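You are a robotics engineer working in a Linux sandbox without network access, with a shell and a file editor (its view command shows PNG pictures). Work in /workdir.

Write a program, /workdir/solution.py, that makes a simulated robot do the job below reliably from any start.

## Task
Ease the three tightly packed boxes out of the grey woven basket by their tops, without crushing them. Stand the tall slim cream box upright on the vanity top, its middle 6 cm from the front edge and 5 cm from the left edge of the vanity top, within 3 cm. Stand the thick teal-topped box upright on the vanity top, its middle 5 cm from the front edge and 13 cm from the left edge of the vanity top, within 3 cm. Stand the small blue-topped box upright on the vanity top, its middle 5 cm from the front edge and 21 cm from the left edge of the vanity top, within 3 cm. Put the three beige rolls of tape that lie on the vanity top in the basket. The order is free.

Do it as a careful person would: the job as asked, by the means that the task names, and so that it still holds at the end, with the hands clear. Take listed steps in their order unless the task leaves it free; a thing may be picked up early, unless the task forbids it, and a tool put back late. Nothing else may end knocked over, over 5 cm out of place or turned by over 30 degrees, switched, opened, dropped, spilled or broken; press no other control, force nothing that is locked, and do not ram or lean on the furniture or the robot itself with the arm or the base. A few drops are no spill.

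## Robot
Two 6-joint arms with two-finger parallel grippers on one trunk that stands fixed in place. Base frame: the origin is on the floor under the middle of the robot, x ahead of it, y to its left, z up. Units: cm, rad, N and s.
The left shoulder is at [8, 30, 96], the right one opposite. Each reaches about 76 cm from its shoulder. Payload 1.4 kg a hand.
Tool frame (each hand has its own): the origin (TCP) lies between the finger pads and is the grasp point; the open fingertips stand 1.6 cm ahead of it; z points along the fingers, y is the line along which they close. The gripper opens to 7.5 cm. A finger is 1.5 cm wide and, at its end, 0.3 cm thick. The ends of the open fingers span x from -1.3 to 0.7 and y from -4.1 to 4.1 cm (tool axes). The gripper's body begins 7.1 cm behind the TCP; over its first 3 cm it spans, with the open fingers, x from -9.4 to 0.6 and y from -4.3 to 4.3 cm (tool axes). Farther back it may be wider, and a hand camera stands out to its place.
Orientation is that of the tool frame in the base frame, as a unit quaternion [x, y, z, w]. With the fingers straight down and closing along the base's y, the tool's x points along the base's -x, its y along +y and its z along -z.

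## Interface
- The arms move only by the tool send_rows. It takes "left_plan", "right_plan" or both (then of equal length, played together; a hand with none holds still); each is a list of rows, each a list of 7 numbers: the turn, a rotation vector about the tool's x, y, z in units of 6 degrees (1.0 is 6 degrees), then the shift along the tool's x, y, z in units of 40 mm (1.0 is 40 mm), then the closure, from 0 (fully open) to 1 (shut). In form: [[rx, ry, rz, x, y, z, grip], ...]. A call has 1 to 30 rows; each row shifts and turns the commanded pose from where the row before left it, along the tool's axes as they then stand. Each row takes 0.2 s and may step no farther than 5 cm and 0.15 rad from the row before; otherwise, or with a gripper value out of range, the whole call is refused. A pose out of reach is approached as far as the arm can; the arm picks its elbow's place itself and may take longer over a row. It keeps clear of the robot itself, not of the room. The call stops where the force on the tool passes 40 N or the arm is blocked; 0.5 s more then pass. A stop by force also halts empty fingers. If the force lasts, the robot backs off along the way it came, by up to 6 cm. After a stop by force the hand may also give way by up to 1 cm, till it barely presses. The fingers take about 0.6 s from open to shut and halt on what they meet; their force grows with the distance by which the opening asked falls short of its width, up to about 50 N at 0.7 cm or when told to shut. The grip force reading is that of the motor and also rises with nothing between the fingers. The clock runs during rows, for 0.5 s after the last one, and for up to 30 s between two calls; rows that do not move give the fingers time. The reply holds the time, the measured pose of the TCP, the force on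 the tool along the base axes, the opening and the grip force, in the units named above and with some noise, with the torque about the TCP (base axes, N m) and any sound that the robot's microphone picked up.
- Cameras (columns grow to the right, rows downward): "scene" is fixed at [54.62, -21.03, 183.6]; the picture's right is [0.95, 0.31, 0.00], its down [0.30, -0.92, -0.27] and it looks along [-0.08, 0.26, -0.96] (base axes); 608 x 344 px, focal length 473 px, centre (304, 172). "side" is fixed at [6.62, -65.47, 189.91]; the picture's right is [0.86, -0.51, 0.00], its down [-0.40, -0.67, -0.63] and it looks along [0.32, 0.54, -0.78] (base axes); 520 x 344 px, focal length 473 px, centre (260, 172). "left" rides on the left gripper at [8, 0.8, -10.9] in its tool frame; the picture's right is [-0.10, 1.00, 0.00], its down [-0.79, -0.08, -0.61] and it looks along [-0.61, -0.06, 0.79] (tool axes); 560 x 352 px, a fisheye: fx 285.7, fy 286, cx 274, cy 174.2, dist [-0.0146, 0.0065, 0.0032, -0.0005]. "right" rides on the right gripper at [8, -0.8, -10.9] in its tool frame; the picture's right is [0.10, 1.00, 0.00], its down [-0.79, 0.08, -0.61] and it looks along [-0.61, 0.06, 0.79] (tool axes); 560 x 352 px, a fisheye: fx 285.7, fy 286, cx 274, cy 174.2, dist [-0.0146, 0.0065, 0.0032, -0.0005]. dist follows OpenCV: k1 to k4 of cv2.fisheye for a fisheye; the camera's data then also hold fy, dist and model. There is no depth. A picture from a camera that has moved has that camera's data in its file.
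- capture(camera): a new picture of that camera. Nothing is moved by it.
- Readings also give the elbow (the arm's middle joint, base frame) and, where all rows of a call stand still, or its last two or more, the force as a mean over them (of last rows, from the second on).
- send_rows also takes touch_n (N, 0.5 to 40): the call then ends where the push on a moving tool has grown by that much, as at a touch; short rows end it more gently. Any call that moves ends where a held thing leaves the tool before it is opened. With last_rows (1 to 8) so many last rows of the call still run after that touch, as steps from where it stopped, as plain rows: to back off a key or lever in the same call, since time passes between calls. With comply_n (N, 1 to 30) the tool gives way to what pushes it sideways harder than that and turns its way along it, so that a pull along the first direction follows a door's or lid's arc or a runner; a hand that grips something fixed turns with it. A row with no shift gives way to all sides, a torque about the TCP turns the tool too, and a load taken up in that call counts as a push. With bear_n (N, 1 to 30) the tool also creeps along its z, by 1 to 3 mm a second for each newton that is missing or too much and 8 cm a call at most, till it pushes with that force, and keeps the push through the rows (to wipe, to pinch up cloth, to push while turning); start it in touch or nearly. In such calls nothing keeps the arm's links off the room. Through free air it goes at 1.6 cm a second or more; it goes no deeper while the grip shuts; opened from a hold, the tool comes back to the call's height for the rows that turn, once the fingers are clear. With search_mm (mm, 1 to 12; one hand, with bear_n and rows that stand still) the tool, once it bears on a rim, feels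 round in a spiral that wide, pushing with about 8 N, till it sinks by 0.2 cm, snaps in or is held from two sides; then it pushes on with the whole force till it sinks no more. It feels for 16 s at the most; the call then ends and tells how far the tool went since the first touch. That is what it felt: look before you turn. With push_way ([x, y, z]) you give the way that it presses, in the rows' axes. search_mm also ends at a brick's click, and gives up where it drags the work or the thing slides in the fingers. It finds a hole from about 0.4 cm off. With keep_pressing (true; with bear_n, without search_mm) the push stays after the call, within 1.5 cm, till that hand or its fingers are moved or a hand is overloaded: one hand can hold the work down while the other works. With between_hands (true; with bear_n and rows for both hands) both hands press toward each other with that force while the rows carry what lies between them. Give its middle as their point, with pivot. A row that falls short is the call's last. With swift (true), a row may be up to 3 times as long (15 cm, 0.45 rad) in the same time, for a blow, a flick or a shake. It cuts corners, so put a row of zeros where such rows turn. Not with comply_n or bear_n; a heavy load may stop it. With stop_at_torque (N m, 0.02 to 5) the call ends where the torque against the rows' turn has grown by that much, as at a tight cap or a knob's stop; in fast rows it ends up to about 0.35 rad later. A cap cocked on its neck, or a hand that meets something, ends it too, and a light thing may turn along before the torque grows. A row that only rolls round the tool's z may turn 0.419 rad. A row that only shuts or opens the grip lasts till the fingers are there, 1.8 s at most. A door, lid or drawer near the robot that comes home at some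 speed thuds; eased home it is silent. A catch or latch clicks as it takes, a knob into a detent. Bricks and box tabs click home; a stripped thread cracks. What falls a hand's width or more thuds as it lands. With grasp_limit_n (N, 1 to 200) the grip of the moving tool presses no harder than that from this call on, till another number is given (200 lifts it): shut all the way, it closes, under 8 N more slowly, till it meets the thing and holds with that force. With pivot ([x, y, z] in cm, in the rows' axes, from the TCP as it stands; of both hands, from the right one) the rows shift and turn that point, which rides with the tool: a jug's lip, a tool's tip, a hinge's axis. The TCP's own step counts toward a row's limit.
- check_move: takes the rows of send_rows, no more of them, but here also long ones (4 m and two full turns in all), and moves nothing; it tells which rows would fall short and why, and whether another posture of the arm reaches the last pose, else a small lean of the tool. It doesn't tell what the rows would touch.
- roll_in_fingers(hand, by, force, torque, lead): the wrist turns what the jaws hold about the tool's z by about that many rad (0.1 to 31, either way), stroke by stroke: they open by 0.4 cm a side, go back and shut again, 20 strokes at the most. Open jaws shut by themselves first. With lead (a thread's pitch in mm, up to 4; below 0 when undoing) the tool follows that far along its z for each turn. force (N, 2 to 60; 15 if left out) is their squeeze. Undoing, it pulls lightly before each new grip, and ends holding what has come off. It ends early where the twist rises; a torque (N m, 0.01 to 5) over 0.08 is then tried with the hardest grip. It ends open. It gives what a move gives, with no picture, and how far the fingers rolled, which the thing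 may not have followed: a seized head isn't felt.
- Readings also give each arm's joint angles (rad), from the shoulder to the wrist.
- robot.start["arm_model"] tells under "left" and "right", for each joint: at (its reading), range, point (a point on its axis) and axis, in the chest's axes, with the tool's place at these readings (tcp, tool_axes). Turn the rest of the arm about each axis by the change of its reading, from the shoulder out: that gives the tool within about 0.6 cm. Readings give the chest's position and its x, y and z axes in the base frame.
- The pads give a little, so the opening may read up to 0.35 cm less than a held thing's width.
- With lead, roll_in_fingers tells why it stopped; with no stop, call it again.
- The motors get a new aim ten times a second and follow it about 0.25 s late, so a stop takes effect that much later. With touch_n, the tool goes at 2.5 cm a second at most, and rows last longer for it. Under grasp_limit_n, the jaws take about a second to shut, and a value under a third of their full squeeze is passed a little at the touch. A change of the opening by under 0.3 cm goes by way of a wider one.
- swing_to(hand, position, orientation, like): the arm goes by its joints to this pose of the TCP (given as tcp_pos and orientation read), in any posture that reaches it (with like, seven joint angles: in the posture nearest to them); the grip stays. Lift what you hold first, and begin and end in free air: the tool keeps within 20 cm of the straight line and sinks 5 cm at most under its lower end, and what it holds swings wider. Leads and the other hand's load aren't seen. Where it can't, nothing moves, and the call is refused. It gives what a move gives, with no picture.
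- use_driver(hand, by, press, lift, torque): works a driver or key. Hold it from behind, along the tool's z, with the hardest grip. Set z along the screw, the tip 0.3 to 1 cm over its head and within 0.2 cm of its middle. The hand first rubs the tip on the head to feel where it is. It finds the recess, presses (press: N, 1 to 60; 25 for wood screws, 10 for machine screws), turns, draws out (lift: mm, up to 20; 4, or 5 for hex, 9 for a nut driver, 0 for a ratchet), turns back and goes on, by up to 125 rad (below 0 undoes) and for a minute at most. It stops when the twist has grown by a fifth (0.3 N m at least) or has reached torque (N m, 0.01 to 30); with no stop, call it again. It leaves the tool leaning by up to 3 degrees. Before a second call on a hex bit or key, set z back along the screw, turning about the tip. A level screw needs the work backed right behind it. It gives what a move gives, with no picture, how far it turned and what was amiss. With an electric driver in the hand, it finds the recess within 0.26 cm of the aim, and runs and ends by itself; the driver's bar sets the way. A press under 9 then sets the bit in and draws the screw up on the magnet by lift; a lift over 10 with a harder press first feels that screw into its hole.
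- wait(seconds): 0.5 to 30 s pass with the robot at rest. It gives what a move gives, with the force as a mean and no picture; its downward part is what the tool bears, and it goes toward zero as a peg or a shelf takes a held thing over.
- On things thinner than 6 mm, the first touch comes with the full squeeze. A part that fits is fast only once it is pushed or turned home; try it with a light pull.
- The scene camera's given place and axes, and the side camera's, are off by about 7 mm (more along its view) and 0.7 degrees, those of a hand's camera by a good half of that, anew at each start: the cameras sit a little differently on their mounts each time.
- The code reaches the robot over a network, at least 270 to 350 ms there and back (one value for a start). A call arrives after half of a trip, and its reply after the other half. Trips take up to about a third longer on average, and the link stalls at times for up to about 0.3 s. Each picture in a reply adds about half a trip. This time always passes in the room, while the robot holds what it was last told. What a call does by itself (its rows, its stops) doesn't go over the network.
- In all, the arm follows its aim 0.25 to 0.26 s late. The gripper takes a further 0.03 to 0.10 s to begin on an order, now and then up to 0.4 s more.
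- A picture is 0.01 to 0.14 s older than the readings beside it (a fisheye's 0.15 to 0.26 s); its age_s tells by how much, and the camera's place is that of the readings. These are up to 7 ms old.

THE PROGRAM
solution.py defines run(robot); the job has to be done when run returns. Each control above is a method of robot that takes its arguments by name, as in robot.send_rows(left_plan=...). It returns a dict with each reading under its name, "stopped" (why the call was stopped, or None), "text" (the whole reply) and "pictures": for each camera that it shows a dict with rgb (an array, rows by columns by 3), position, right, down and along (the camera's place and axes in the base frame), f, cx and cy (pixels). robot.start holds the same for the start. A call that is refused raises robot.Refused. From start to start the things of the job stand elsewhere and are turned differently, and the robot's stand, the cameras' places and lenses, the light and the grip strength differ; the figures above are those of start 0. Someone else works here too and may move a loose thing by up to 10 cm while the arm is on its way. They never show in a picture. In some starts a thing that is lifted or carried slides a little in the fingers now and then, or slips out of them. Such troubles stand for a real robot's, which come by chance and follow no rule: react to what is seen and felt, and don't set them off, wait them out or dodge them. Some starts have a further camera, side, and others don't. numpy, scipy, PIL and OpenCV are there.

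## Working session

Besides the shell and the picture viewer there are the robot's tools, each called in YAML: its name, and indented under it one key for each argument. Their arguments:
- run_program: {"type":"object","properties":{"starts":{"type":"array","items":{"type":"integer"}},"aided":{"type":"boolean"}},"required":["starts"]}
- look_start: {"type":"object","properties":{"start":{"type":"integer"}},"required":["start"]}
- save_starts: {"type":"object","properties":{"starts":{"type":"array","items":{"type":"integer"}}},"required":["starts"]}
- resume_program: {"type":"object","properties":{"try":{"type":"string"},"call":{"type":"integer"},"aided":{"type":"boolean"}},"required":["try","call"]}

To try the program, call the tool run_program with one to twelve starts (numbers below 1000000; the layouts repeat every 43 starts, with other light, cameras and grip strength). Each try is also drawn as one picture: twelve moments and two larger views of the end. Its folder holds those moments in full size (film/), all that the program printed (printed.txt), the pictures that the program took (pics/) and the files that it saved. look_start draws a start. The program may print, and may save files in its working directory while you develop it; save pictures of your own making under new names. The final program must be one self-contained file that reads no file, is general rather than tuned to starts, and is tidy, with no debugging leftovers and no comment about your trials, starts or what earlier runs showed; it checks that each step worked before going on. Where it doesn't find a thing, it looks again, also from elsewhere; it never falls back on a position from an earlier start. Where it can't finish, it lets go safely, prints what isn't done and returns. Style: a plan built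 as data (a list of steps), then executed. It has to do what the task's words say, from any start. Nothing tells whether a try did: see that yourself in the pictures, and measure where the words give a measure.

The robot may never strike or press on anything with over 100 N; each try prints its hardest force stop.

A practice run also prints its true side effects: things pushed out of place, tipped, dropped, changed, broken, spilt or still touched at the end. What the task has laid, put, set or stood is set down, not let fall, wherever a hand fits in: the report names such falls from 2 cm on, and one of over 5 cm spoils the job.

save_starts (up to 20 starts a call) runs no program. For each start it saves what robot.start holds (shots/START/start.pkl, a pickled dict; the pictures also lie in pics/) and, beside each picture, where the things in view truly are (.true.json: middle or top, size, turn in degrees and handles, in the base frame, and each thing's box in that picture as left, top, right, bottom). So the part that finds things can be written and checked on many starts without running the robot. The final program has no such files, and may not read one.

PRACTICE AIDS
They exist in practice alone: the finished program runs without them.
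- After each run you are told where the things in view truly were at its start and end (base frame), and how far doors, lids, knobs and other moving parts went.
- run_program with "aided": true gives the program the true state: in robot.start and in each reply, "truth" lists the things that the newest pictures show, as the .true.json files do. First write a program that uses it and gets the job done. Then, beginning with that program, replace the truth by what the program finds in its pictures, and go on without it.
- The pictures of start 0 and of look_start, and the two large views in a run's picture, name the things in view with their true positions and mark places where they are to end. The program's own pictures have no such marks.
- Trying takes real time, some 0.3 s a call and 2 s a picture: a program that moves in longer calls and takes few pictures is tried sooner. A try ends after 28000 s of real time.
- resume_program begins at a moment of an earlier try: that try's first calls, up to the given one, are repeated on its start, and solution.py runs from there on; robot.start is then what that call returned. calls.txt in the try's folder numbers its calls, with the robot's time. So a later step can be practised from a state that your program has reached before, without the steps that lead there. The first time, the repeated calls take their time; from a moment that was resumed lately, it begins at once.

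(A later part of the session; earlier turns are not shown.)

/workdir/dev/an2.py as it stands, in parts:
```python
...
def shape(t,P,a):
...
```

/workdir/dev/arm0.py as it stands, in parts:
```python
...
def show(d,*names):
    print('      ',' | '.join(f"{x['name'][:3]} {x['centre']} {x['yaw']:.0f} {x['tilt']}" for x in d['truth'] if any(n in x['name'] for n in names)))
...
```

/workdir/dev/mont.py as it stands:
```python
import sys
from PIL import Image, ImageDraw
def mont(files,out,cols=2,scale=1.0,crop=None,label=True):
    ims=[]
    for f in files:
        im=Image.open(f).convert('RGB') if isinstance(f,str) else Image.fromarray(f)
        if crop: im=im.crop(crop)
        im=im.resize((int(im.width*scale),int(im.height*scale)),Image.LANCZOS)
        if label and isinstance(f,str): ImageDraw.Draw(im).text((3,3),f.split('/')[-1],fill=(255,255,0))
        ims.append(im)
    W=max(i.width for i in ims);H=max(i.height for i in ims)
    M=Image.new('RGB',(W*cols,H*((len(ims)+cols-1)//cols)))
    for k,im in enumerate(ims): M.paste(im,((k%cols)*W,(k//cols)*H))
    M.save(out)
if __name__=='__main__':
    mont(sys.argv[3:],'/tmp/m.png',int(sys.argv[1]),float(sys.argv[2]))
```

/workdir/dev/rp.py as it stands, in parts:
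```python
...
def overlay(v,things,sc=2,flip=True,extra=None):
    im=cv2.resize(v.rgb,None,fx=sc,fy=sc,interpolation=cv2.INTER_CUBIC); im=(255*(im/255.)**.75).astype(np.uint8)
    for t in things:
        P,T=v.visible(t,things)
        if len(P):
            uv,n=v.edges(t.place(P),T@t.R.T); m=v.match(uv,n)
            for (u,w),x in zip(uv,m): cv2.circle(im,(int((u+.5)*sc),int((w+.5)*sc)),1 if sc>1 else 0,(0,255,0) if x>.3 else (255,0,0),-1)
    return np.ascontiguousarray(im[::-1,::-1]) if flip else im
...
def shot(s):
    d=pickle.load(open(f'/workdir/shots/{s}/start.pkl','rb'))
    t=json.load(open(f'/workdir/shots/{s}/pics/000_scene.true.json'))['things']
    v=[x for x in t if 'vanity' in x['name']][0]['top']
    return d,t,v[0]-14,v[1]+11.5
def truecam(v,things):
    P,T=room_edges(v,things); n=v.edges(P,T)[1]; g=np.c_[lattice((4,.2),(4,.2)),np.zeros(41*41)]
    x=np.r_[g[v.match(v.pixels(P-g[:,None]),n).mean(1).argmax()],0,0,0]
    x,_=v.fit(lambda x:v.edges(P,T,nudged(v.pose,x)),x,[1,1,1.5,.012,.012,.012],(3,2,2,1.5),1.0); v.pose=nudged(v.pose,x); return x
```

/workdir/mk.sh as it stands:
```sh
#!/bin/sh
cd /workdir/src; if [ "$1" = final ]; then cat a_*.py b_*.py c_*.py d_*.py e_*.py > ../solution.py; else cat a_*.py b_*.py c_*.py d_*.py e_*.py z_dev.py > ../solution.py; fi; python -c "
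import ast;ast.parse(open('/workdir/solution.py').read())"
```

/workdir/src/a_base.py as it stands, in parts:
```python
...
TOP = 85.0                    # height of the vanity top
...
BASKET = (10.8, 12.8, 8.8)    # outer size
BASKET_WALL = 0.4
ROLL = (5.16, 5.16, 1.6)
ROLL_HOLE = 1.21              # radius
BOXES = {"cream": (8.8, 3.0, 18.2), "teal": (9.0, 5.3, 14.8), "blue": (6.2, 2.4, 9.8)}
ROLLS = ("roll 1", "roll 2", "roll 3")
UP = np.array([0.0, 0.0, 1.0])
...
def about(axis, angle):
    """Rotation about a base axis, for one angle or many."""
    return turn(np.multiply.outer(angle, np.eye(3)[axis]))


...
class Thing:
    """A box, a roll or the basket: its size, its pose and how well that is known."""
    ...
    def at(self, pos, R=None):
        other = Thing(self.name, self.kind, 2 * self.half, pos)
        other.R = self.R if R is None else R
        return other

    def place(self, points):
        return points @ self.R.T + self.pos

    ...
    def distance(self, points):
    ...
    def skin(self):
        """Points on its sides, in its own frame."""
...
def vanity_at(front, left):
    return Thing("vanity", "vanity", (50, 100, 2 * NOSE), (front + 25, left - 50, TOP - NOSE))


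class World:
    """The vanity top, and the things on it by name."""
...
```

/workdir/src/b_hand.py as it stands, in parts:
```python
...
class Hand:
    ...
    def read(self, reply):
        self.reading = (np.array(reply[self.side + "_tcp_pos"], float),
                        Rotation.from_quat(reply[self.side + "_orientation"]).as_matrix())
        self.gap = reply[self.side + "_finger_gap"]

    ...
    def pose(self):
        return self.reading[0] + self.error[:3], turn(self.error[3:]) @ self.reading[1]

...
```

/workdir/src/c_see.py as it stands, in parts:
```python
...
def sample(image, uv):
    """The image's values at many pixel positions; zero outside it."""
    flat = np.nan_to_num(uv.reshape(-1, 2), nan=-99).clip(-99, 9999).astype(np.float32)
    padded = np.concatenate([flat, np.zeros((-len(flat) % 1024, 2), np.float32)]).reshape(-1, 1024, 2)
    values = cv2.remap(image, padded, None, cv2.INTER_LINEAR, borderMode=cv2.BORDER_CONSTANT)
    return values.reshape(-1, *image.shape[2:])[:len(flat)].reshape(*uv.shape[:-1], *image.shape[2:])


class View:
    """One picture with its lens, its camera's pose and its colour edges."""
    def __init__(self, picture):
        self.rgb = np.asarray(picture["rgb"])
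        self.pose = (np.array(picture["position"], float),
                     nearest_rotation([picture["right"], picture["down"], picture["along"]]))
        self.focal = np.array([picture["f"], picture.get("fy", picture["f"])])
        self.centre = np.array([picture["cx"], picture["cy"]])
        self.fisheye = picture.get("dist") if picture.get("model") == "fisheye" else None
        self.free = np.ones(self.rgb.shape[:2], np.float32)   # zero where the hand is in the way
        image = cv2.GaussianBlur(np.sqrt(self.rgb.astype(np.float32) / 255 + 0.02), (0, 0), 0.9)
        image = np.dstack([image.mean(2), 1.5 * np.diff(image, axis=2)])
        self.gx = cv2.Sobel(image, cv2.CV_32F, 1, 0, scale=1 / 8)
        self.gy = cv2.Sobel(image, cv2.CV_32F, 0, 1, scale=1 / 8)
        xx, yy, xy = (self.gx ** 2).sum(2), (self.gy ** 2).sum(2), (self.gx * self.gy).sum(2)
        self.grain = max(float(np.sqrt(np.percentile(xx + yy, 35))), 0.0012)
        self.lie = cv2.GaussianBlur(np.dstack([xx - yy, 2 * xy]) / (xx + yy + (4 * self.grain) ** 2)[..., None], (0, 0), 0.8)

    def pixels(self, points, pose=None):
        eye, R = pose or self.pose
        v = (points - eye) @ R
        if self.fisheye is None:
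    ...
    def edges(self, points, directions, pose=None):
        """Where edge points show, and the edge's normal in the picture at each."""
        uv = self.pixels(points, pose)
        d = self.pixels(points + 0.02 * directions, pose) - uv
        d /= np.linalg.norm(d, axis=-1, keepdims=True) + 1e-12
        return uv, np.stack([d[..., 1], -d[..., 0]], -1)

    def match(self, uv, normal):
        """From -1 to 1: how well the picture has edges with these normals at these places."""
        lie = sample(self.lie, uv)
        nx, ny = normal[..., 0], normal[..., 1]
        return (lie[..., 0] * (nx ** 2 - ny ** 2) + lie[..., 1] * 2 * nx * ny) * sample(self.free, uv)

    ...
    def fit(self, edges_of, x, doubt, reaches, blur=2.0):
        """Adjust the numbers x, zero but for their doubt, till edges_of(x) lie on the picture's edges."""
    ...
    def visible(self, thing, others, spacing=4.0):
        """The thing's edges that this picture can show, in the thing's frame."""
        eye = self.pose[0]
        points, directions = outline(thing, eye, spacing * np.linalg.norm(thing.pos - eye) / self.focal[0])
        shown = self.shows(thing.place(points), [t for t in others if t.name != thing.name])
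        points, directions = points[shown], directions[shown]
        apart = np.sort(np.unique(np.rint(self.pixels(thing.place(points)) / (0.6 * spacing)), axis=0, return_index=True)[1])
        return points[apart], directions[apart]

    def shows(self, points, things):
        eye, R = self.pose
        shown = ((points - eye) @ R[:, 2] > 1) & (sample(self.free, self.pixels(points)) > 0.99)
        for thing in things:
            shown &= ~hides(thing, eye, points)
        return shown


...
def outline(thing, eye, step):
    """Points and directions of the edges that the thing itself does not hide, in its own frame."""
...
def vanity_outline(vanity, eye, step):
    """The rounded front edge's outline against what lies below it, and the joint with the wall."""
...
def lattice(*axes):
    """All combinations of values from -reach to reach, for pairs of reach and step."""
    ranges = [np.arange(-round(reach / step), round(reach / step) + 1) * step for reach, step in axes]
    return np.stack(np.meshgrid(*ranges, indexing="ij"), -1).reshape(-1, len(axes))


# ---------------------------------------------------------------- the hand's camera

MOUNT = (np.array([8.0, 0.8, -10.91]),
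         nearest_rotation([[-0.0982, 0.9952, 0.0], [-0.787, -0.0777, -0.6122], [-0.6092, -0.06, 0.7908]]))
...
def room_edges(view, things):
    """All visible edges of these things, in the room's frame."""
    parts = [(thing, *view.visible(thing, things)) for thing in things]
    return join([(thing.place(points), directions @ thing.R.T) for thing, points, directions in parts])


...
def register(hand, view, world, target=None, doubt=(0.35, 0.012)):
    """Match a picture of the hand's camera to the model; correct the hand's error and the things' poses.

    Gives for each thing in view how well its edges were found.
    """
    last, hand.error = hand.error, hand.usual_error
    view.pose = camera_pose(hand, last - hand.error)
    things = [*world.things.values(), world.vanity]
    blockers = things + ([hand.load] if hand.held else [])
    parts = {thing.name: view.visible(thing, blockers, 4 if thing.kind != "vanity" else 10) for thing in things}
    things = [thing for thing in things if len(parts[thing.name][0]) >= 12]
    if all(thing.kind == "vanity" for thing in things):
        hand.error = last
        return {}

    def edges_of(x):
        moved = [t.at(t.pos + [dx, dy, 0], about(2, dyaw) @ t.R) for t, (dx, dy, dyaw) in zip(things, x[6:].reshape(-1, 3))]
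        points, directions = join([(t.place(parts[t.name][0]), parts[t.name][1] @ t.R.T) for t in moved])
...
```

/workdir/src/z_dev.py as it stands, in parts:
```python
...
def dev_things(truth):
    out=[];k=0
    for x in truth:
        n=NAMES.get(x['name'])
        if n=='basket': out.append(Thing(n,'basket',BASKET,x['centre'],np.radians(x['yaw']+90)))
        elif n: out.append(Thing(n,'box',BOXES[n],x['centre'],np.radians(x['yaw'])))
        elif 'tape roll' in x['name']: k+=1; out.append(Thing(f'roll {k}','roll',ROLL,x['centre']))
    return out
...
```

```bash
cd /workdir; git init -q . 2>/dev/null; printf 'runs/\nshots/\nstart*/\n__pycache__/\n*.pkl\n*.png\n' > .gitignore; git add -A src dev mk.sh >/dev/null 2>&1; git -c user.name=x -c user.email=x@x commit -qm base; 
python - <<'E'
import re
p='/workdir/src/c_see.py'; s=open(p).read()
s=s.replace('''(xx + yy + (4 * self.grain) ** 2)[..., None], (0, 0), 0.8)
''','''(xx + yy + (4 * self.grain) ** 2)[..., None], (0, 0), 0.8)
        red, green, blue = cv2.split(np.log(cv2.GaussianBlur(self.rgb.astype(np.float32), (0, 0), 0.6) + 3))
        tint = np.dstack([green, red - green, blue - green])
        self.tint = tint - np.median(tint[::4, ::4], (0, 1))
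''')
open(p,'w').write(s)
E
cat > src/d_find.py <<'E'

# ---------------------------------------------------------------- finding things

# The colour of a thing's top against the picture's usual colour, and how far it may differ:
# brightness, red and blue, as logarithms.
TINTS = {"cream": ((0.6, -0.06, 0.02), (0.3, 0.09, 0.09)),
         "teal": ((0.2, -0.85, 0.14), (0.4, 0.3, 0.12)),
         "blue": ((-0.1, -0.4, 0.55), (0.5, 0.3, 0.25)),
         "roll": ((0.48, 0.02, -0.1), (0.3, 0.08, 0.08)),
         "basket": ((-0.8, -0.12, 0.12), (0.6, 0.1, 0.1))}
FOUND = 0.3   # the least evidence for a thing to count as found


def model(name):
    """The named thing, standing on the vanity top."""
    kind = "box" if name in BOXES else name.split()[0]
    size = BOXES.get(name, BASKET if kind == "basket" else ROLL)
    return Thing(name, kind, size, [0, 0, TOP + size[2] / 2])


def likeness(view, thing):
    """From 0 to 1: how much each pixel has the colour of the thing's top."""
    colour, spread = TINTS[thing.name.split()[0]]
    return np.exp(-0.5 * (((view.tint - colour) / spread) ** 2).sum(2)).astype(np.float32)


def marks(thing):
    """Points on the thing's top, and points just off it, in its own frame."""
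    x, y, z = thing.half
    a = np.arange(16) * np.pi / 8
    ring = np.c_[np.cos(a), np.sin(a)]
    if thing.kind == "roll":
        on, off = ring * (x + ROLL_HOLE) / 2, np.r_[ring * 0.4 * ROLL_HOLE, ring * (x + 1)]
    else:
        on = lattice((x - 0.5, (x - 0.5) / 3), (y - 0.4, (y - 0.4) / 2))
        off = ring / np.abs(ring).max(1, keepdims=True) * [x + 0.9, y + 0.9]
    return [np.c_[points, np.full(len(points), z)] for points in (on, off)]


def evidence(views, thing, others, shifts):
    """How well the pictures show the thing's edges and colour at each shift, and how much of it they can show."""
    total, weights = np.zeros(len(shifts)), 1e-9
    others = [other for other in others if other.name != thing.name]
    for view in views:
        points, directions = view.visible(thing, others, 3.0)
        top = thing.place(marks(thing)[0])
        top = top[view.shows(top, others)]
        weight = min(1.0, len(points) / 30)
        if weight < 0.3:
            continue
        normal = view.edges(thing.place(points), directions @ thing.R.T)[1]
        score = view.match(view.pixels(thing.place(points) + shifts[:, None]), normal).mean(1)
        if len(top) >= 5 and view.pose[0][2] > thing.top + 5:
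            colour = sample(view.likeness(thing), view.pixels(top + shifts[:, None])).mean(1)
            score = score * np.clip(0.3 + 1.6 * colour, 0, 1)
        total, weights = total + weight * score, weights + weight
    return total / weights, weights


def best_near(views, thing, others, reach, yaws=(0.0,)):
    """The evidence and the pose of the thing where it fits best, close to where it is."""
    shifts = np.c_[lattice((reach, 0.2), (reach, 0.2)), np.zeros((2 * round(reach / 0.2) + 1) ** 2)]
    best = (-1.0, thing)
    for yaw in yaws:
        turned = thing.at(thing.pos, about(2, yaw) @ thing.R)
        scores = evidence(views, turned, others, shifts)[0]
        best = max(best, (scores.max(), turned.at(thing.pos + shifts[scores.argmax()])), key=lambda pair: pair[0])
    return best


def seek(views, thing, others, centre, reach):
    """Search around the centre: first by colour, then by edges. Gives the evidence and the thing."""
    others = [other for other in others if other.name != thing.name]
    spots = np.c_[lattice((reach, 0.6), (reach, 0.6)) + centre[:2], np.full((2 * round(reach / 0.6) + 1) ** 2, thing.pos[2])]
    for other in others:
        if other.kind == thing.kind:
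            spots = spots[other.distance(spots * [1, 1, 0] + other.pos[2] * UP) > 0.5 * thing.half[1]]
    yaws = [0.0] if thing.kind == "roll" else np.radians(np.arange(-90, 90, 15))
    on, off = marks(thing)
    scores = np.zeros((len(yaws), len(spots)))
    for view in views:
        like = view.likeness(thing) * view.free
        for other in others:
            if other.kind == "box":
                cv2.fillConvexPoly(like, cv2.convexHull(view.pixels(other.place(other.skin())).astype(np.int32)), 0.4)
        for i, yaw in enumerate(yaws):
            for points, weight in ((on, 1.0), (off, -0.7)):
                scores[i] += weight * sample(like, view.pixels(spots[:, None] + points @ about(2, yaw).T)).mean(1)
    best = (-1.0, thing)
    for _ in range(5):
        i, j = np.unravel_index(scores.argmax(), scores.shape)
        turns = [0.0] if thing.kind == "roll" else np.radians(np.arange(-12, 13, 4))
        found = best_near(views, thing.at(spots[j], about(2, yaws[i])), others, 1.6, turns)
        best = max(best, found, key=lambda pair: pair[0])
        scores[:, np.linalg.norm(spots - spots[j], axis=1) < 2.0] = -9
    return best
E
python - <<'E'
p='/workdir/src/d_find.py'; s=open(p).read()
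s=s.replace("view.likeness(thing)","likeness(view, thing)")
s=s.replace('''    colour, spread = TINTS[thing.name.split()[0]]
    return np.exp(-0.5 * (((view.tint - colour) / spread) ** 2).sum(2)).astype(np.float32)
''','''    key = thing.name.split()[0]
    if key not in view.likenesses:
        colour, spread = TINTS[key]
        view.likenesses[key] = np.exp(-0.5 * (((view.tint - colour) / spread) ** 2).sum(2)).astype(np.float32)
    return view.likenesses[key]
''')
open(p,'w').write(s)
p='/workdir/src/c_see.py'; s=open(p).read()
s=s.replace('''(tint[::4, ::4], (0, 1))
''','''(tint[::4, ::4], (0, 1))
        self.likenesses = {}
''')
open(p,'w').write(s)
E
./mk.sh
cat > /tmp/t5.py <<'E'
import sys; sys.path[:0]=['/workdir/dev']
from rp import *
cam=sys.argv[1]; R={}
for s in range(0,60,int(sys.argv[2])):
    d,t,F,L=shot(s); th=dev_things(t)
    if cam not in d['pictures']: continue
    v=View(d['pictures'][cam]); truecam(v,th); found={}; t0=time.time(); line=''
    def go(n,c,r,z=0):
        m=model(n); m.pos[2]+=z; q,o=seek([v],m,list(found.values()),c,r); found[n]=o; return q
    q={}
    q['teal']=go('teal',np.array([62,0.]),40,.4); c=found['teal'].pos
    q['cream']=go('cream',c,10,.4); q['teal']=go('teal',c,3,.4); q['blue']=go('blue',c,11,.4); q['basket']=go('basket',c,7)
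    for n in ROLLS+('roll 4',): q[n]=go(n,found['basket'].pos,32)
    for n,o in found.items():
        c=min([x for x in th if x.kind==o.kind and (o.kind=='roll' or x.name==n)],key=lambda x:np.linalg.norm(x.pos-o.pos))
        e=np.linalg.norm((c.pos-o.pos)[:2]); a=0 if o.kind=='roll' else np.degrees(o.yaw-c.yaw+np.pi/2)%180-90
        R.setdefault(n,[]).append((q[n],e,a))
        if n!='roll 4' and (e>.5 or abs(a)>5 or q[n]<.3): line+=f' {n} q{q[n]:.2f} e{e:.1f} a{a:.0f};'
    if line: print(s,line)
print(time.time()-t0)
for n,a in R.items(): a=np.array(a); print(n,np.percentile(a[:,0],[0,10,50,100]),np.percentile(a[:,1],[50,90]))
E
python /tmp/t5.py scene 1 > /tmp/o1 & python /tmp/t5.py side 1 > /tmp/o2; wait; cat /tmp/o1 /tmp/o2
```

```text
0  blue q0.88 e10.5 a4; basket q0.27 e0.7 a0;
1  cream q0.61 e2.8 a0; blue q0.67 e1.6 a0; basket q0.34 e3.2 a8;
3  teal q0.59 e0.6 a8; blue q0.62 e9.5 a30;
4  cream q0.31 e1.1 a-26; blue q0.92 e11.9 a4; basket q0.29 e0.1 a78;
6  blue q0.81 e6.4 a12; basket q0.27 e0.2 a78;
7  basket q0.39 e1.1 a-90;
8  blue q0.71 e7.1 a-82;
9  blue q0.62 e6.8 a22;
10  cream q0.64 e3.4 a-4; blue q0.66 e9.7 a12; basket q0.36 e2.6 a12;
11  blue q0.83 e11.0 a0;
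12  blue q0.60 e1.6 a4; basket q0.32 e0.8 a-4;
13  blue q0.94 e10.5 a4;
14  blue q0.86 e10.5 a0;
15  blue q0.42 e10.5 a48; basket q0.34 e3.6 a-90;
17  cream q0.61 e1.4 a0; blue q0.70 e5.5 a12;
18  blue q0.92 e10.6 a0;
21  blue q0.89 e6.9 a3; basket q0.36 e2.2 a8;
22  basket q0.56 e0.5 a0;
23  blue q0.89 e10.7 a0;
24  blue q0.96 e10.8 a4;
25  blue q0.69 e9.3 a-83; basket q0.30 e2.2 a8;
26  blue q0.89 e10.7 a4; basket q0.47 e0.4 a-8;
27  blue q0.75 e7.4 a-83;
32  blue q0.76 e7.6 a11;
33  blue q0.47 e10.8 a56; basket q0.35 e0.7 a-3;
34  blue q0.70 e0.4 a-8;
35  blue q0.92 e11.4 a4;
36  blue q0.62 e7.3 a33; basket q0.22 e0.1 a78;
37  blue q0.96 e11.8 a0; basket q0.28 e0.3 a78;
38  blue q0.80 e11.0 a11;
39  cream q0.62 e0.8 a0;
40  blue q0.70 e9.3 a-71; basket q0.29 e3.0 a26;
41  blue q0.76 e5.9 a7; basket q0.42 e1.4 a-8;
42  blue q0.88 e11.4 a4;
43  blue q0.59 e1.6 a4;
46  blue q0.59 e8.0 a23;
47  blue q0.92 e9.3 a-87; basket q0.52 e1.4 a4;
49  cream q0.62 e2.6 a0; blue q0.68 e8.1 a-4; basket q0.34 e2.2 a4;
50  blue q0.85 e10.0 a-87; basket q0.36 e2.5 a-86;
51  blue q0.50 e9.4 a60; basket q0.28 e2.1 a-90;
53  blue q0.95 e11.6 a4; basket q0.31 e1.6 a-90;
57  blue q0.77 e6.9 a86;
58  blue q0.83 e10.1 a-4;
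59  cream q0.64 e3.0 a0; blue q0.69 e8.0 a-8; basket q0.35 e2.2 a8;
1.580230951309204
teal [0.53 0.59 0.7  0.92] [0.1  0.28]
cream [0.31 0.47 0.62 0.88] [0.   0.83]
blue [0.42 0.57 0.73 0.96] [ 7.24 10.99]
basket [0.22 0.29 0.46 0.71] [0.38 2.2 ]
roll 1 [0.8  0.84 0.89 0.93] [0.14 0.14]
roll 2 [0.79 0.83 0.86 0.91] [0.14 0.14]
roll 3 [0.75 0.79 0.83 0.9 ] [0.1  0.14]
roll 4 [0.11 0.15 0.21 0.29] [37.29 42.63]
0  teal q0.57 e0.4 a8; blue q0.75 e13.6 a4; basket q0.56 e4.9 a49; roll 3 q0.13 e23.8 a0;
1  teal q0.72 e0.4 a-8; blue q0.77 e13.2 a-3;
2  blue q0.73 e14.9 a0; basket q0.48 e5.0 a23;
3  blue q0.76 e14.7 a-3;
4  teal q0.47 e1.0 a0; cream q0.38 e1.3 a27; blue q0.90 e14.8 a0; basket q0.43 e4.7 a23;
5  teal q0.55 e2.8 a-38; cream q0.33 e0.8 a-26; blue q0.42 e7.5 a49; basket q0.27 e0.2 a72; roll 2 q0.15 e25.8 a0; roll 3 q0.17 e30.7 a0;
6  blue q0.92 e14.2 a0;
7  teal q0.72 e0.7 a8; blue q0.71 e12.0 a-75; basket q0.73 e7.9 a11;
8  teal q0.78 e0.4 a8; blue q0.73 e12.4 a-79; basket q0.55 e4.0 a7;
9  blue q0.97 e12.8 a-4; basket q0.43 e0.9 a3;
10  blue q0.51 e15.9 a53; basket q0.54 e7.7 a52; roll 1 q0.21 e0.5 a0; roll 2 q0.10 e30.5 a0; roll 3 q0.10 e23.8 a0;
12  blue q0.80 e14.7 a4; basket q0.52 e7.6 a-3;
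13  blue q0.27 e12.5 a71; basket q0.35 e5.9 a-30;
14  teal q0.54 e4.0 a-30; cream q0.30 e0.8 a-22; blue q0.60 e16.4 a-3; basket q0.59 e11.5 a-41; roll 1 q0.23 e0.7 a0; roll 2 q0.15 e19.2 a0; roll 3 q0.17 e22.1 a0;
16  blue q0.83 e17.4 a3; basket q0.70 e9.0 a15;
17  teal q0.57 e1.4 a8; blue q0.82 e14.2 a7;
18  teal q0.48 e0.1 a8; blue q0.62 e13.0 a71; basket q0.41 e5.8 a60;
19  blue q0.79 e12.8 a0; basket q0.41 e6.1 a0;
20  blue q0.76 e14.9 a-4; basket q0.53 e6.5 a19;
21  blue q0.82 e11.4 a-78; basket q0.54 e5.0 a0;
22  teal q0.58 e1.4 a8; blue q0.95 e15.2 a7;
23  cream q0.58 e3.4 a0;
24  teal q0.63 e2.3 a-83; cream q0.60 e3.2 a0; blue q0.53 e1.3 a-8; basket q0.45 e2.4 a4;
25  teal q0.57 e0.3 a8; blue q0.78 e14.4 a3; basket q0.56 e7.1 a68; roll 3 q0.27 e0.4 a0;
26  cream q0.47 e17.7 a-26; blue q0.31 e10.4 a-27; basket q0.16 e6.1 a0;
27  blue q0.76 e12.9 a0; basket q0.22 e4.8 a57; roll 3 q0.19 e0.4 a0;
28  teal q0.55 e0.3 a8; blue q0.53 e10.6 a64; basket q0.21 e3.8 a12; roll 3 q0.15 e25.9 a0;
29  blue q0.83 e13.4 a3;
30  teal q0.50 e0.4 a8; blue q0.56 e13.6 a57; basket q0.62 e6.1 a56;
31  cream q0.28 e2.3 a30; blue q0.58 e12.9 a-8; basket q0.49 e5.9 a3;
32  blue q0.74 e13.7 a4; basket q0.53 e5.1 a11;
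33  blue q0.75 e14.9 a-8; basket q0.56 e7.5 a-11;
34  teal q0.54 e0.6 a-4; blue q0.62 e10.2 a-71;
35  blue q0.81 e13.3 a-3; basket q0.59 e8.2 a0;
36  cream q0.52 e14.2 a-30; blue q0.56 e8.4 a82; basket q0.17 e4.5 a-90;
37  blue q0.56 e5.8 a23;
38  blue q0.52 e1.6 a-4; basket q0.29 e3.2 a8;
40  teal q0.53 e0.6 a-4; blue q0.63 e14.1 a-8; basket q0.41 e5.9 a19;
41  blue q0.66 e13.8 a-12;
42  blue q0.75 e12.8 a0; basket q0.25 e4.4 a57;
43  teal q0.73 e0.6 a8; blue q0.90 e15.3 a8; basket q0.46 e7.6 a11;
44  blue q0.82 e12.8 a-90;
45  blue q0.79 e13.9 a8; basket q0.24 e1.9 a83;
46  blue q0.65 e13.1 a-79; basket q0.49 e5.9 a-4;
47  teal q0.55 e0.8 a0; blue q0.76 e14.6 a4; basket q0.67 e9.4 a15;
48  blue q0.91 e13.9 a0; basket q0.29 e5.9 a64;
49  blue q0.43 e14.3 a4; basket q0.47 e6.9 a64;
50  blue q0.58 e11.9 a-71; basket q0.28 e2.3 a12;
51  cream q0.41 e0.4 a18; blue q0.94 e13.0 a0; basket q0.30 e5.0 a12;
52  teal q0.56 e0.4 a8; blue q0.49 e13.4 a56; basket q0.36 e3.8 a45;
54  teal q0.57 e0.2 a8; blue q0.42 e14.9 a67; basket q0.54 e7.2 a56;
55  teal q0.51 e0.6 a8; blue q0.76 e13.1 a4; basket q0.26 e4.1 a45;
56  teal q0.49 e0.2 a8; blue q0.74 e14.9 a4; basket q0.36 e9.2 a37;
57  blue q0.71 e14.7 a-4; basket q0.47 e7.2 a19;
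58  teal q0.54 e1.5 a8; blue q0.85 e13.8 a3; basket q0.40 e5.7 a7;
59  blue q0.87 e10.7 a-83; basket q0.55 e5.1 a0;
1.6520817279815674
teal [0.42 0.5  0.57 0.9 ] [0.28 1.13]
cream [0.28 0.37 0.52 0.76] [0.   0.96]
blue [0.27 0.48 0.74 0.97] [13.31 14.92]
basket [0.16 0.26 0.47 0.73] [4.98 7.75]
roll 1 [0.21 0.74 0.8  0.89] [0.14 0.14]
roll 2 [0.1  0.69 0.77 0.88] [0.1  0.14]
roll 3 [0.1  0.24 0.73 0.86] [0.14 0.42]
roll 4 [0.09 0.11 0.16 0.77] [26.42 48.18]bash: git: command not found
```

```bash
cd /workdir; rm -f .gitignore; mkdir -p bak; cp -r src bak/src1
python - <<'E'
p='/workdir/src/d_find.py'; s=open(p).read()
s=s[:s.index('def evidence(')]+'''def evidence(views, group, others, shifts):
    """How much of the things' edges and colours the pictures show at each shift, and how much they could show."""
    shown, showable = np.zeros(len(shifts)), 0.0
    for view, thing in itertools.product(views, group):
        blockers = [other for other in [*group, *others] if other.name != thing.name]
        points, directions, share = view.visible(thing, blockers, 3.0)
        if len(points) < 8:
            continue
        normal = view.edges(thing.place(points), directions @ thing.R.T)[1]
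        score = view.match(view.pixels(thing.place(points) + shifts[:, None]), normal).mean(1)
        top = thing.place(marks(thing)[0])
        top = top[view.shows(top, blockers)]
        if len(top) >= 5 and view.pose[0][2] > thing.top + 5:
            colour = sample(likeness(view, thing), view.pixels(top + shifts[:, None])).mean(1)
            score = score * np.clip(0.2 + 1.3 * colour, 0, 1)
        elif view.fisheye is None:
            continue
        shown, showable = shown + share * score, showable + share
    return shown, showable


def best_near(views, group, others, reach, step, turns):
    """Shift the things together, and turn them about the first, to where they fit best.

    Gives a figure to compare fits by, the evidence, and the things.
    """
    shifts = level_lattice(reach, step)
    best = (-np.inf, 0.0, group)
    for spin in about(2, np.radians(turns)):
        turned = [thing.at(group[0].pos + spin @ (thing.pos - group[0].pos), spin @ thing.R) for thing in group]
        shown, showable = evidence(views, turned, others, shifts)
        i = shown.argmax()
        if shown[i] - 0.2 * showable > best[0]:
            best = (shown[i] - 0.2 * showable, shown[i] / (showable + 0.1), [t.at(t.pos + shifts[i]) for t in turned])
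    return best


def proposals(views, thing, others, centre, reach, count):
    """The poses around the centre at which the pictures have most of the thing's colour and shape."""
    spots = level_lattice(reach, 0.6) + [*centre[:2], thing.pos[2]]
    for other in others:
        if other.kind == thing.kind:
            spots = spots[other.distance(spots * [1, 1, 0] + other.pos[2] * UP) > 0.5 * thing.half[1]]
    spins = about(2, np.radians([0.0] if thing.kind == "roll" else np.arange(-90, 90, 15)))
    scores = np.zeros((len(spins), len(spots)))
    for view in views:
        like = likeness(view, thing) * view.free
        for other in others:
            if other.kind == "box":
                cv2.fillConvexPoly(like, cv2.convexHull(view.pixels(other.place(other.skin())).astype(np.int32)), 0.3)
        for i, spin in enumerate(spins):
            for points, weight in zip(marks(thing), (1.0, -0.7)):
                scores[i] += weight * sample(like, view.pixels(spots[:, None] + points @ spin.T)).mean(1)
    for _ in range(count):
        i, j = np.unravel_index(scores.argmax(), scores.shape)
        yield thing.at(spots[j], spins[i])
        scores[:, np.linalg.norm(spots - spots[j], axis=1) < 2.0] = -9


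def seek(views, thing, others, centre, reach):
    """Search around the centre for one thing. Gives the evidence and the thing."""
    others = [other for other in others if other.name != thing.name]
    turns = [0.0] if thing.kind == "roll" else np.arange(-12, 13, 4.0)
    fits = [best_near(views, [guess], others, 1.6, 0.2, turns) for guess in proposals(views, thing, others, centre, reach, 6)]
    _, score, (found,) = max(fits, key=lambda fit: fit[0])
    return score, found


def packed(order, teal):
    """The basket with the boxes side by side in it in this order, around the teal one. That comes first."""
    widths = np.array([BOXES[name][1] for name in order]) + 0.25
    across = dict(zip(order, np.cumsum(widths) - widths / 2 - widths.sum() / 2), basket=0.0)
    group = [model(name) for name in ("teal", "cream", "blue", "basket")]
    return [thing.at(teal.pos + teal.R[:, 1] * (across[thing.name] - across["teal"])
                     + (thing.half[2] - teal.half[2] - BASKET_WALL * (thing.kind == "basket")) * UP, teal.R) for thing in group]


def seek_basket(view):
    """Search all that the arm can reach for the packed basket. Gives the evidence and the things."""
    teal = model("teal")
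    teal.pos[2] += BASKET_WALL
    guesses = [best_near([view], [guess], [], 1.6, 0.2, np.arange(-12, 13, 4.0))
               for guess in proposals([view], teal, [], np.array([62.0, 0.0]), 42, 3)]
    teal = max(guesses, key=lambda fit: fit[0])[2][0]
    fits = [best_near([view], packed(order, teal), [], 3.0, 0.3, np.arange(-90, 90, 6.0)) for order in itertools.permutations(BOXES)]
    _, score, group = best_near([view], max(fits, key=lambda fit: fit[0])[2], [], 0.6, 0.1, np.arange(-4, 4.1, 1.0))
    return score, group
'''
open(p,'w').write(s)
p='/workdir/src/c_see.py'; s=open(p).read()
s=s.replace('''        """The thing's edges that this picture can show, in the thing's frame."""''','''        """The thing's edges that this picture can show, in the thing's frame, and their share of its outline."""''')
s=s.replace("return points[apart], directions[apart]","return points[apart], directions[apart], shown.sum() / max(len(shown), 1)")
s=s.replace("(thing, *view.visible(thing, things))","(thing, *view.visible(thing, things)[:2])")
s=s.replace('''10) for thing in things}''','''10)[:2] for thing in things}''')
s=s.replace('''

# ---------------------------------------------------------------- the hand's camera''','''

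def level_lattice(reach, step):
    """Shifts along the vanity top."""
    return lattice((reach, step), (reach, step), (0, 1))


# ---------------------------------------------------------------- the hand's camera''')
open(p,'w').write(s)
E
sed -i 's/P,T=v.visible(t,things)/P,T=v.visible(t,things)[:2]/' dev/rp.py; ./mk.sh
cat > /tmp/t5.py <<'E'
import sys; sys.path[:0]=['/workdir/dev']
from rp import *
cam=sys.argv[1]; R={}
for s in range(0,60,int(sys.argv[2])):
    d,t,F,L=shot(s); th=dev_things(t)
    if cam not in d['pictures']: continue
    v=View(d['pictures'][cam]); truecam(v,th); t0=time.time(); line=''
    q,g=seek_basket(v)
    for o in g:
        c=[x for x in th if x.name==o.name][0]
        e=(o.pos-c.pos); a=np.degrees(o.yaw-c.yaw+np.pi/2)%180-90
        R.setdefault(o.name,[]).append((q,*e,a))
        if (np.linalg.norm(e)>.6 or abs(a)>3 or q<.35): line+=f' {o.name} q{q:.2f} e{e} a{a:.0f};'
    if line: print(s,line[:200])
print(time.time()-t0)
for n,a in R.items(): a=np.array(a); print(n,np.percentile(a[:,0],[0,10,50,100]),np.median(a[:,1:],0),a[:,1:].std(0))
E
python /tmp/t5.py scene 1 > /tmp/o1 & python /tmp/t5.py side 1 > /tmp/o2; wait; cat /tmp/o1 /tmp/o2
```

```text
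3.98978590965271
teal [0.51 0.56 0.62 0.76] [ 0. -0.  0.  0.] [0.09 0.06 0.   1.03]
cream [0.51 0.56 0.62 0.76] [-0.01  0.    0.    0.  ] [0.05 0.06 0.   1.03]
blue [0.51 0.56 0.62 0.76] [ 0.   -0.05  0.    0.  ] [0.07 0.06 0.   1.03]
basket [0.51 0.56 0.62 0.76] [-0.   0.1  0.   0. ] [0.05 0.07 0.   1.03]
5  teal q0.47 e[-0.5 -0.2  0. ] a4; cream q0.47 e[-0.19 -0.19  0.  ] a4; blue q0.47 e[ 0.01 -0.23  0.  ] a4; basket q0.47 e[-0.29 -0.14  0.  ] a4;
4.496875524520874
teal [0.39 0.49 0.55 0.65] [-0.  -0.1  0.   0. ] [0.1  0.06 0.   1.18]
cream [0.39 0.49 0.55 0.65] [-0.03 -0.1   0.    0.  ] [0.06 0.06 0.   1.18]
blue [0.39 0.49 0.55 0.65] [-0.01 -0.15  0.    0.  ] [0.09 0.06 0.   1.18]
basket [0.39 0.49 0.55 0.65] [-0.05  0.05  0.    0.  ] [0.06 0.06 0.   1.18]
```

```bash
cd /workdir; cat >> src/d_find.py <<'E'


def seek_vanity(views, things):
    """Find the vanity top's front edge and its joint with the wall, beyond the things that stand on it."""
    spots = np.array([thing.pos for thing in things])
    vanity, scores = vanity_at(spots[:, 0].min() - 10, spots[:, 1].max() + 15), [0.0, 0.0]
    for reach, axis in itertools.product((11.0, 2.0), (0, 1)):
        shifts = np.arange(-reach, reach, 0.1)[:, None] * np.eye(3)[axis]
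        shown, showable = 0.0, 0.3
        for view in views:
            points, directions = vanity_outline(vanity, view.pose[0], 0.6)
            along = np.abs(directions[:, axis]) < 0.5
            points, directions = vanity.place(points[along]) + shifts[:, None], directions[along]
            free = view.shows(points.reshape(-1, 3), things).reshape(len(shifts), -1)
            shown = shown + (view.match(*view.edges(points, directions)) * free).mean(1)
            showable = showable + free.mean(1)
        best = (shown / showable).argmax()
        vanity, scores[axis] = vanity.at(vanity.pos + shifts[best]), (shown / showable)[best]
    return min(scores), vanity
E
./mk.sh
cat > /tmp/t6.py <<'E'
import sys; sys.path[:0]=['/workdir/dev']
from rp import *
cams=sys.argv[1].split(','); R=[]
for s in range(60):
    d,t,F,L=shot(s); th=dev_things(t)
    vs=[View(d['pictures'][c]) for c in cams if c in d['pictures']]
    for v in vs: truecam(v,th)
    t0=time.time(); q,van=seek_vanity(vs,th); w=World(van,th); R.append((q,w.front-F,w.left-L))
    if max(abs(w.front-F),abs(w.left-L))>.6: print(s,np.array(R[-1]),end='; ')
print(time.time()-t0); print(np.percentile(R,[0,10,50,90,100],axis=0))
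E
python /tmp/t6.py scene > /tmp/o1 & python /tmp/t6.py scene,side > /tmp/o2; wait; cat /tmp/o1 /tmp/o2
```

```text
1 [ 0.51 -0.1   5.1 ]; 5 [ 0.39  1.3  -0.1 ]; 6 [ 0.44 -0.1   5.5 ]; 7 [ 0.37 -2.   -0.3 ]; 11 [  0.26 -14.6   -9.5 ]; 12 [ 0.41 -0.1   6.1 ]; 14 [ 0.37 -2.4  -0.  ]; 16 [ 0.42 -0.    7.3 ]; 17 [ 0.48 -0.    4.4 ]; 18 [ 0.38 -8.5  12.4 ]; 20 [ 0.24  1.3  -0.2 ]; 22 [0.5 0.1 3.1]; 23 [ 0.4 -1.5 -0. ]; 25 [ 0.41 -0.    6.2 ]; 26 [ 0.35 -1.8  -0.1 ]; 27 [ 0.45 -0.    7.7 ]; 30 [  0.38 -12.    10.  ]; 31 [ 0.34 -0.    3.5 ]; 38 [  0.28 -14.    -0.3 ]; 39 [0.52 0.1  5.6 ]; 41 [ 0.4 -0.1  8.3]; 43 [ 0.35 -0.    6.3 ]; 44 [ 0.35 -0.    7.2 ]; 49 [ 0.48 -0.    4.9 ]; 50 [ 0.42 -0.1  11.3 ]; 55 [  0.29 -15.8   10.6 ]; 59 [ 0.46 -0.    5.7 ]; 0.06464409828186035
[[  0.24 -15.8   -9.5 ]
 [  0.29  -2.04  -0.3 ]
 [  0.44  -0.    -0.1 ]
 [  0.54   0.01   7.34]
 [  0.59   1.3   12.4 ]]
5 [ 0.28  1.2  -0.2 ]; 11 [  0.26 -14.6   -9.5 ]; 14 [ 0.23  0.7  -0.  ]; 26 [ 0.34 -0.1  -7.4 ]; 39 [0.52 0.1  5.6 ]; 0.10698199272155762
[[  0.23 -14.6   -9.5 ]
 [  0.31  -0.1   -0.3 ]
 [  0.44  -0.1   -0.2 ]
 [  0.55  -0.    -0.1 ]
 [  0.6    1.2    5.6 ]]
```

```bash
cd /workdir; python - <<'E'
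p='/workdir/src/d_find.py'; s=open(p).read()
s=s.replace('''    for reach, axis in itertools.product((11.0, 2.0), (0, 1)):
        shifts = np.arange(-reach, reach, 0.1)[:, None] * np.eye(3)[axis]
''','''    for reach, (axis, outward) in itertools.product((11.0, 2.0), enumerate((-1, 1))):
        shifts = np.arange(-reach, reach, 0.1)[:, None] * np.eye(3)[axis] * outward
''')
s=s.replace('''        best = (shown / showable).argmax()
        vanity, scores[axis] = vanity.at(vanity.pos + shifts[best]), (shown / showable)[best]
''','''        edge = shown / showable
        passed = np.r_[np.zeros(25), np.maximum.accumulate(edge.clip(0))[:-25]]   # the nearest clear edge is the one
        best = (edge - passed).argmax()
        vanity, scores[axis] = vanity.at(vanity.pos + shifts[best]), edge[best]
''')
open(p,'w').write(s)
E
./mk.sh; python /tmp/t6.py scene > /tmp/o1 & python /tmp/t6.py scene,side > /tmp/o2; wait; cat /tmp/o1 /tmp/o2
```

```text
1 [ 0.32  0.   -8.7 ]; 2 [ 0.33  0.1  -6.2 ]; 5 [ 0.39  1.3  -0.1 ]; 6 [ 0.31  0.   -8.  ]; 7 [ 0.29  1.3  -0.3 ]; 10 [ 0.37  1.8  -9.3 ]; 11 [ 0.24  1.2  -0.2 ]; 12 [ 0.34 -0.1  -9.3 ]; 13 [ 0.28  1.3  -5.4 ]; 14 [ 0.31  0.6  -0.  ]; 18 [ 0.33  1.4  -3.9 ]; 20 [ 0.25  1.3  -7.  ]; 21 [ 0.35  0.   -9.1 ]; 22 [ 0.45  1.5  -0.3 ]; 23 [ 0.32  0.   -4.  ]; 26 [ 0.21  1.3  -0.1 ]; 30 [ 0.33  1.3  -5.1 ]; 31 [ 0.37  1.3  -0.3 ]; 32 [  0.4   0.  -10. ]; 38 [ 0.18  1.2  -0.3 ]; 39 [ 0.47  1.4  -0.1 ]; 43 [ 0.31  0.   -9.3 ]; 44 [ 0.3  1.4 -0.1]; 45 [ 0.3  1.3 -0.5]; 46 [ 0.32 -0.1  -6.9 ]; 47 [ 0.49  1.7  -0.2 ]; 48 [ 0.26  0.5  -9.8 ]; 52 [  0.32   1.3  -10.  ]; 54 [ 0.28  1.3  -0.2 ]; 55 [ 0.3  0.  -6.5]; 56 [ 0.37  1.4  -0.3 ]; 57 [ 0.44  0.7  -0.3 ]; 58 [ 0.34  0.   -5.  ]; 59 [ 0.33  0.   -9.6 ]; 0.05466151237487793
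[[  0.18  -0.1  -10.  ]
 [  0.28  -0.01  -9.3 ]
 [  0.38   0.    -0.25]
 [  0.53   1.4   -0.1 ]
 [  0.59   1.8   -0.  ]]
2 [ 0.33  0.   -6.2 ]; 5 [ 0.28  1.2  -0.2 ]; 10 [ 0.33  1.8  -0.2 ]; 11 [ 0.24  1.2  -0.2 ]; 13 [ 0.17  1.2  -5.5 ]; 14 [ 0.23  0.7  -0.  ]; 26 [ 0.34  0.9  -7.4 ]; 36 [ 0.28  0.8  -7.6 ]; 39 [ 0.47  1.4  -0.1 ]; 58 [ 0.34  0.   -5.  ]; 0.11410999298095703
[[ 0.17 -0.3  -7.6 ]
 [ 0.29 -0.1  -0.31]
 [ 0.44  0.   -0.2 ]
 [ 0.55  0.81 -0.1 ]
 [ 0.6   1.8  -0.  ]]
```

```bash
cd /workdir; python - <<'E'
p='/workdir/src/d_find.py'; s=open(p).read()
s=s[:s.index('def seek_vanity')]+'''def seek_vanity(views, things):
    """Find the front edge and the joint with the wall: the lines where the top's own colour ends."""
    spots = np.array([thing.pos for thing in things])
    vanity, scores = vanity_at(spots[:, 0].min() - 10, spots[:, 1].max() + 15), [0.0, 0.0]
    around = level_lattice(7, 0.5) + [*np.median(spots, 0)[:2], TOP]
    for reach, (axis, outward) in itertools.product((11.0, 2.0), enumerate(np.diag([-1.0, 1.0, 0.0])[:2])):
        shifts = np.arange(-reach, reach, 0.1)[:, None] * outward
        shown, showable = 0.0, 0.3
        for view in views:
            bare = around[view.shows(around, things)]
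            if len(bare) < 20:
                continue
            colour = np.median(sample(view.tint, view.pixels(bare)), 0)
            like = np.exp(-0.5 * (((view.tint - colour) / (0.6, 0.05, 0.05)) ** 2).sum(2)).astype(np.float32)
            points, directions = vanity_outline(vanity, view.pose[0], 0.6)
            along = np.abs(directions[:, axis]) < 0.5
            points, directions = vanity.place(points[along]) + shifts[:, None], directions[along]
            inside, beyond = (sample(like, view.pixels(points + way * outward)) for way in (-1.0, 1.0))
            free = view.shows(points.reshape(-1, 3), things).reshape(len(shifts), -1)
            shown = shown + ((view.match(*view.edges(points, directions)) + 0.7 * (inside - beyond)) * free).mean(1)
            showable = showable + free.mean(1)
        best = np.argmax(shown / showable)
        vanity, scores[axis] = vanity.at(vanity.pos + shifts[best]), np.max(shown / showable)
    return min(scores), vanity
'''
open(p,'w').write(s)
E
./mk.sh; python /tmp/t6.py scene > /tmp/o1 & python /tmp/t6.py scene,side > /tmp/o2; wait; cat /tmp/o1 /tmp/o2
```

```text
7 [ 0.36 -2.1  -0.3 ]; 14 [ 0.37 -2.4  -0.  ]; 17 [ 0.74  0.7  -0.1 ]; 18 [ 0.5 -8.5 -0.2]; 23 [ 0.51 -0.8  -0.  ]; 25 [ 0.63  0.7  -0.3 ]; 30 [  0.48 -12.    -0.2 ]; 33 [0.67 0.1  0.9 ]; 34 [ 0.56  0.6  -0.2 ]; 44 [ 0.58  0.7  -0.1 ]; 49 [ 0.76  0.7  -0.2 ]; 54 [ 0.31  1.2  -0.2 ]; 58 [ 0.49  0.7  -0.1 ]; 0.09055233001708984
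[[  0.25 -12.    -0.5 ]
 [  0.37  -0.21  -0.3 ]
 [  0.55   0.    -0.2 ]
 [  0.77   0.61  -0.09]
 [  0.84   1.2    0.9 ]]
33 [0.41 0.   0.9 ]; 0.17156171798706055
[[ 0.25 -0.2  -0.3 ]
 [ 0.36 -0.1  -0.3 ]
 [ 0.53  0.   -0.2 ]
 [ 0.71  0.   -0.1 ]
 [ 0.85  0.6   0.9 ]]
```

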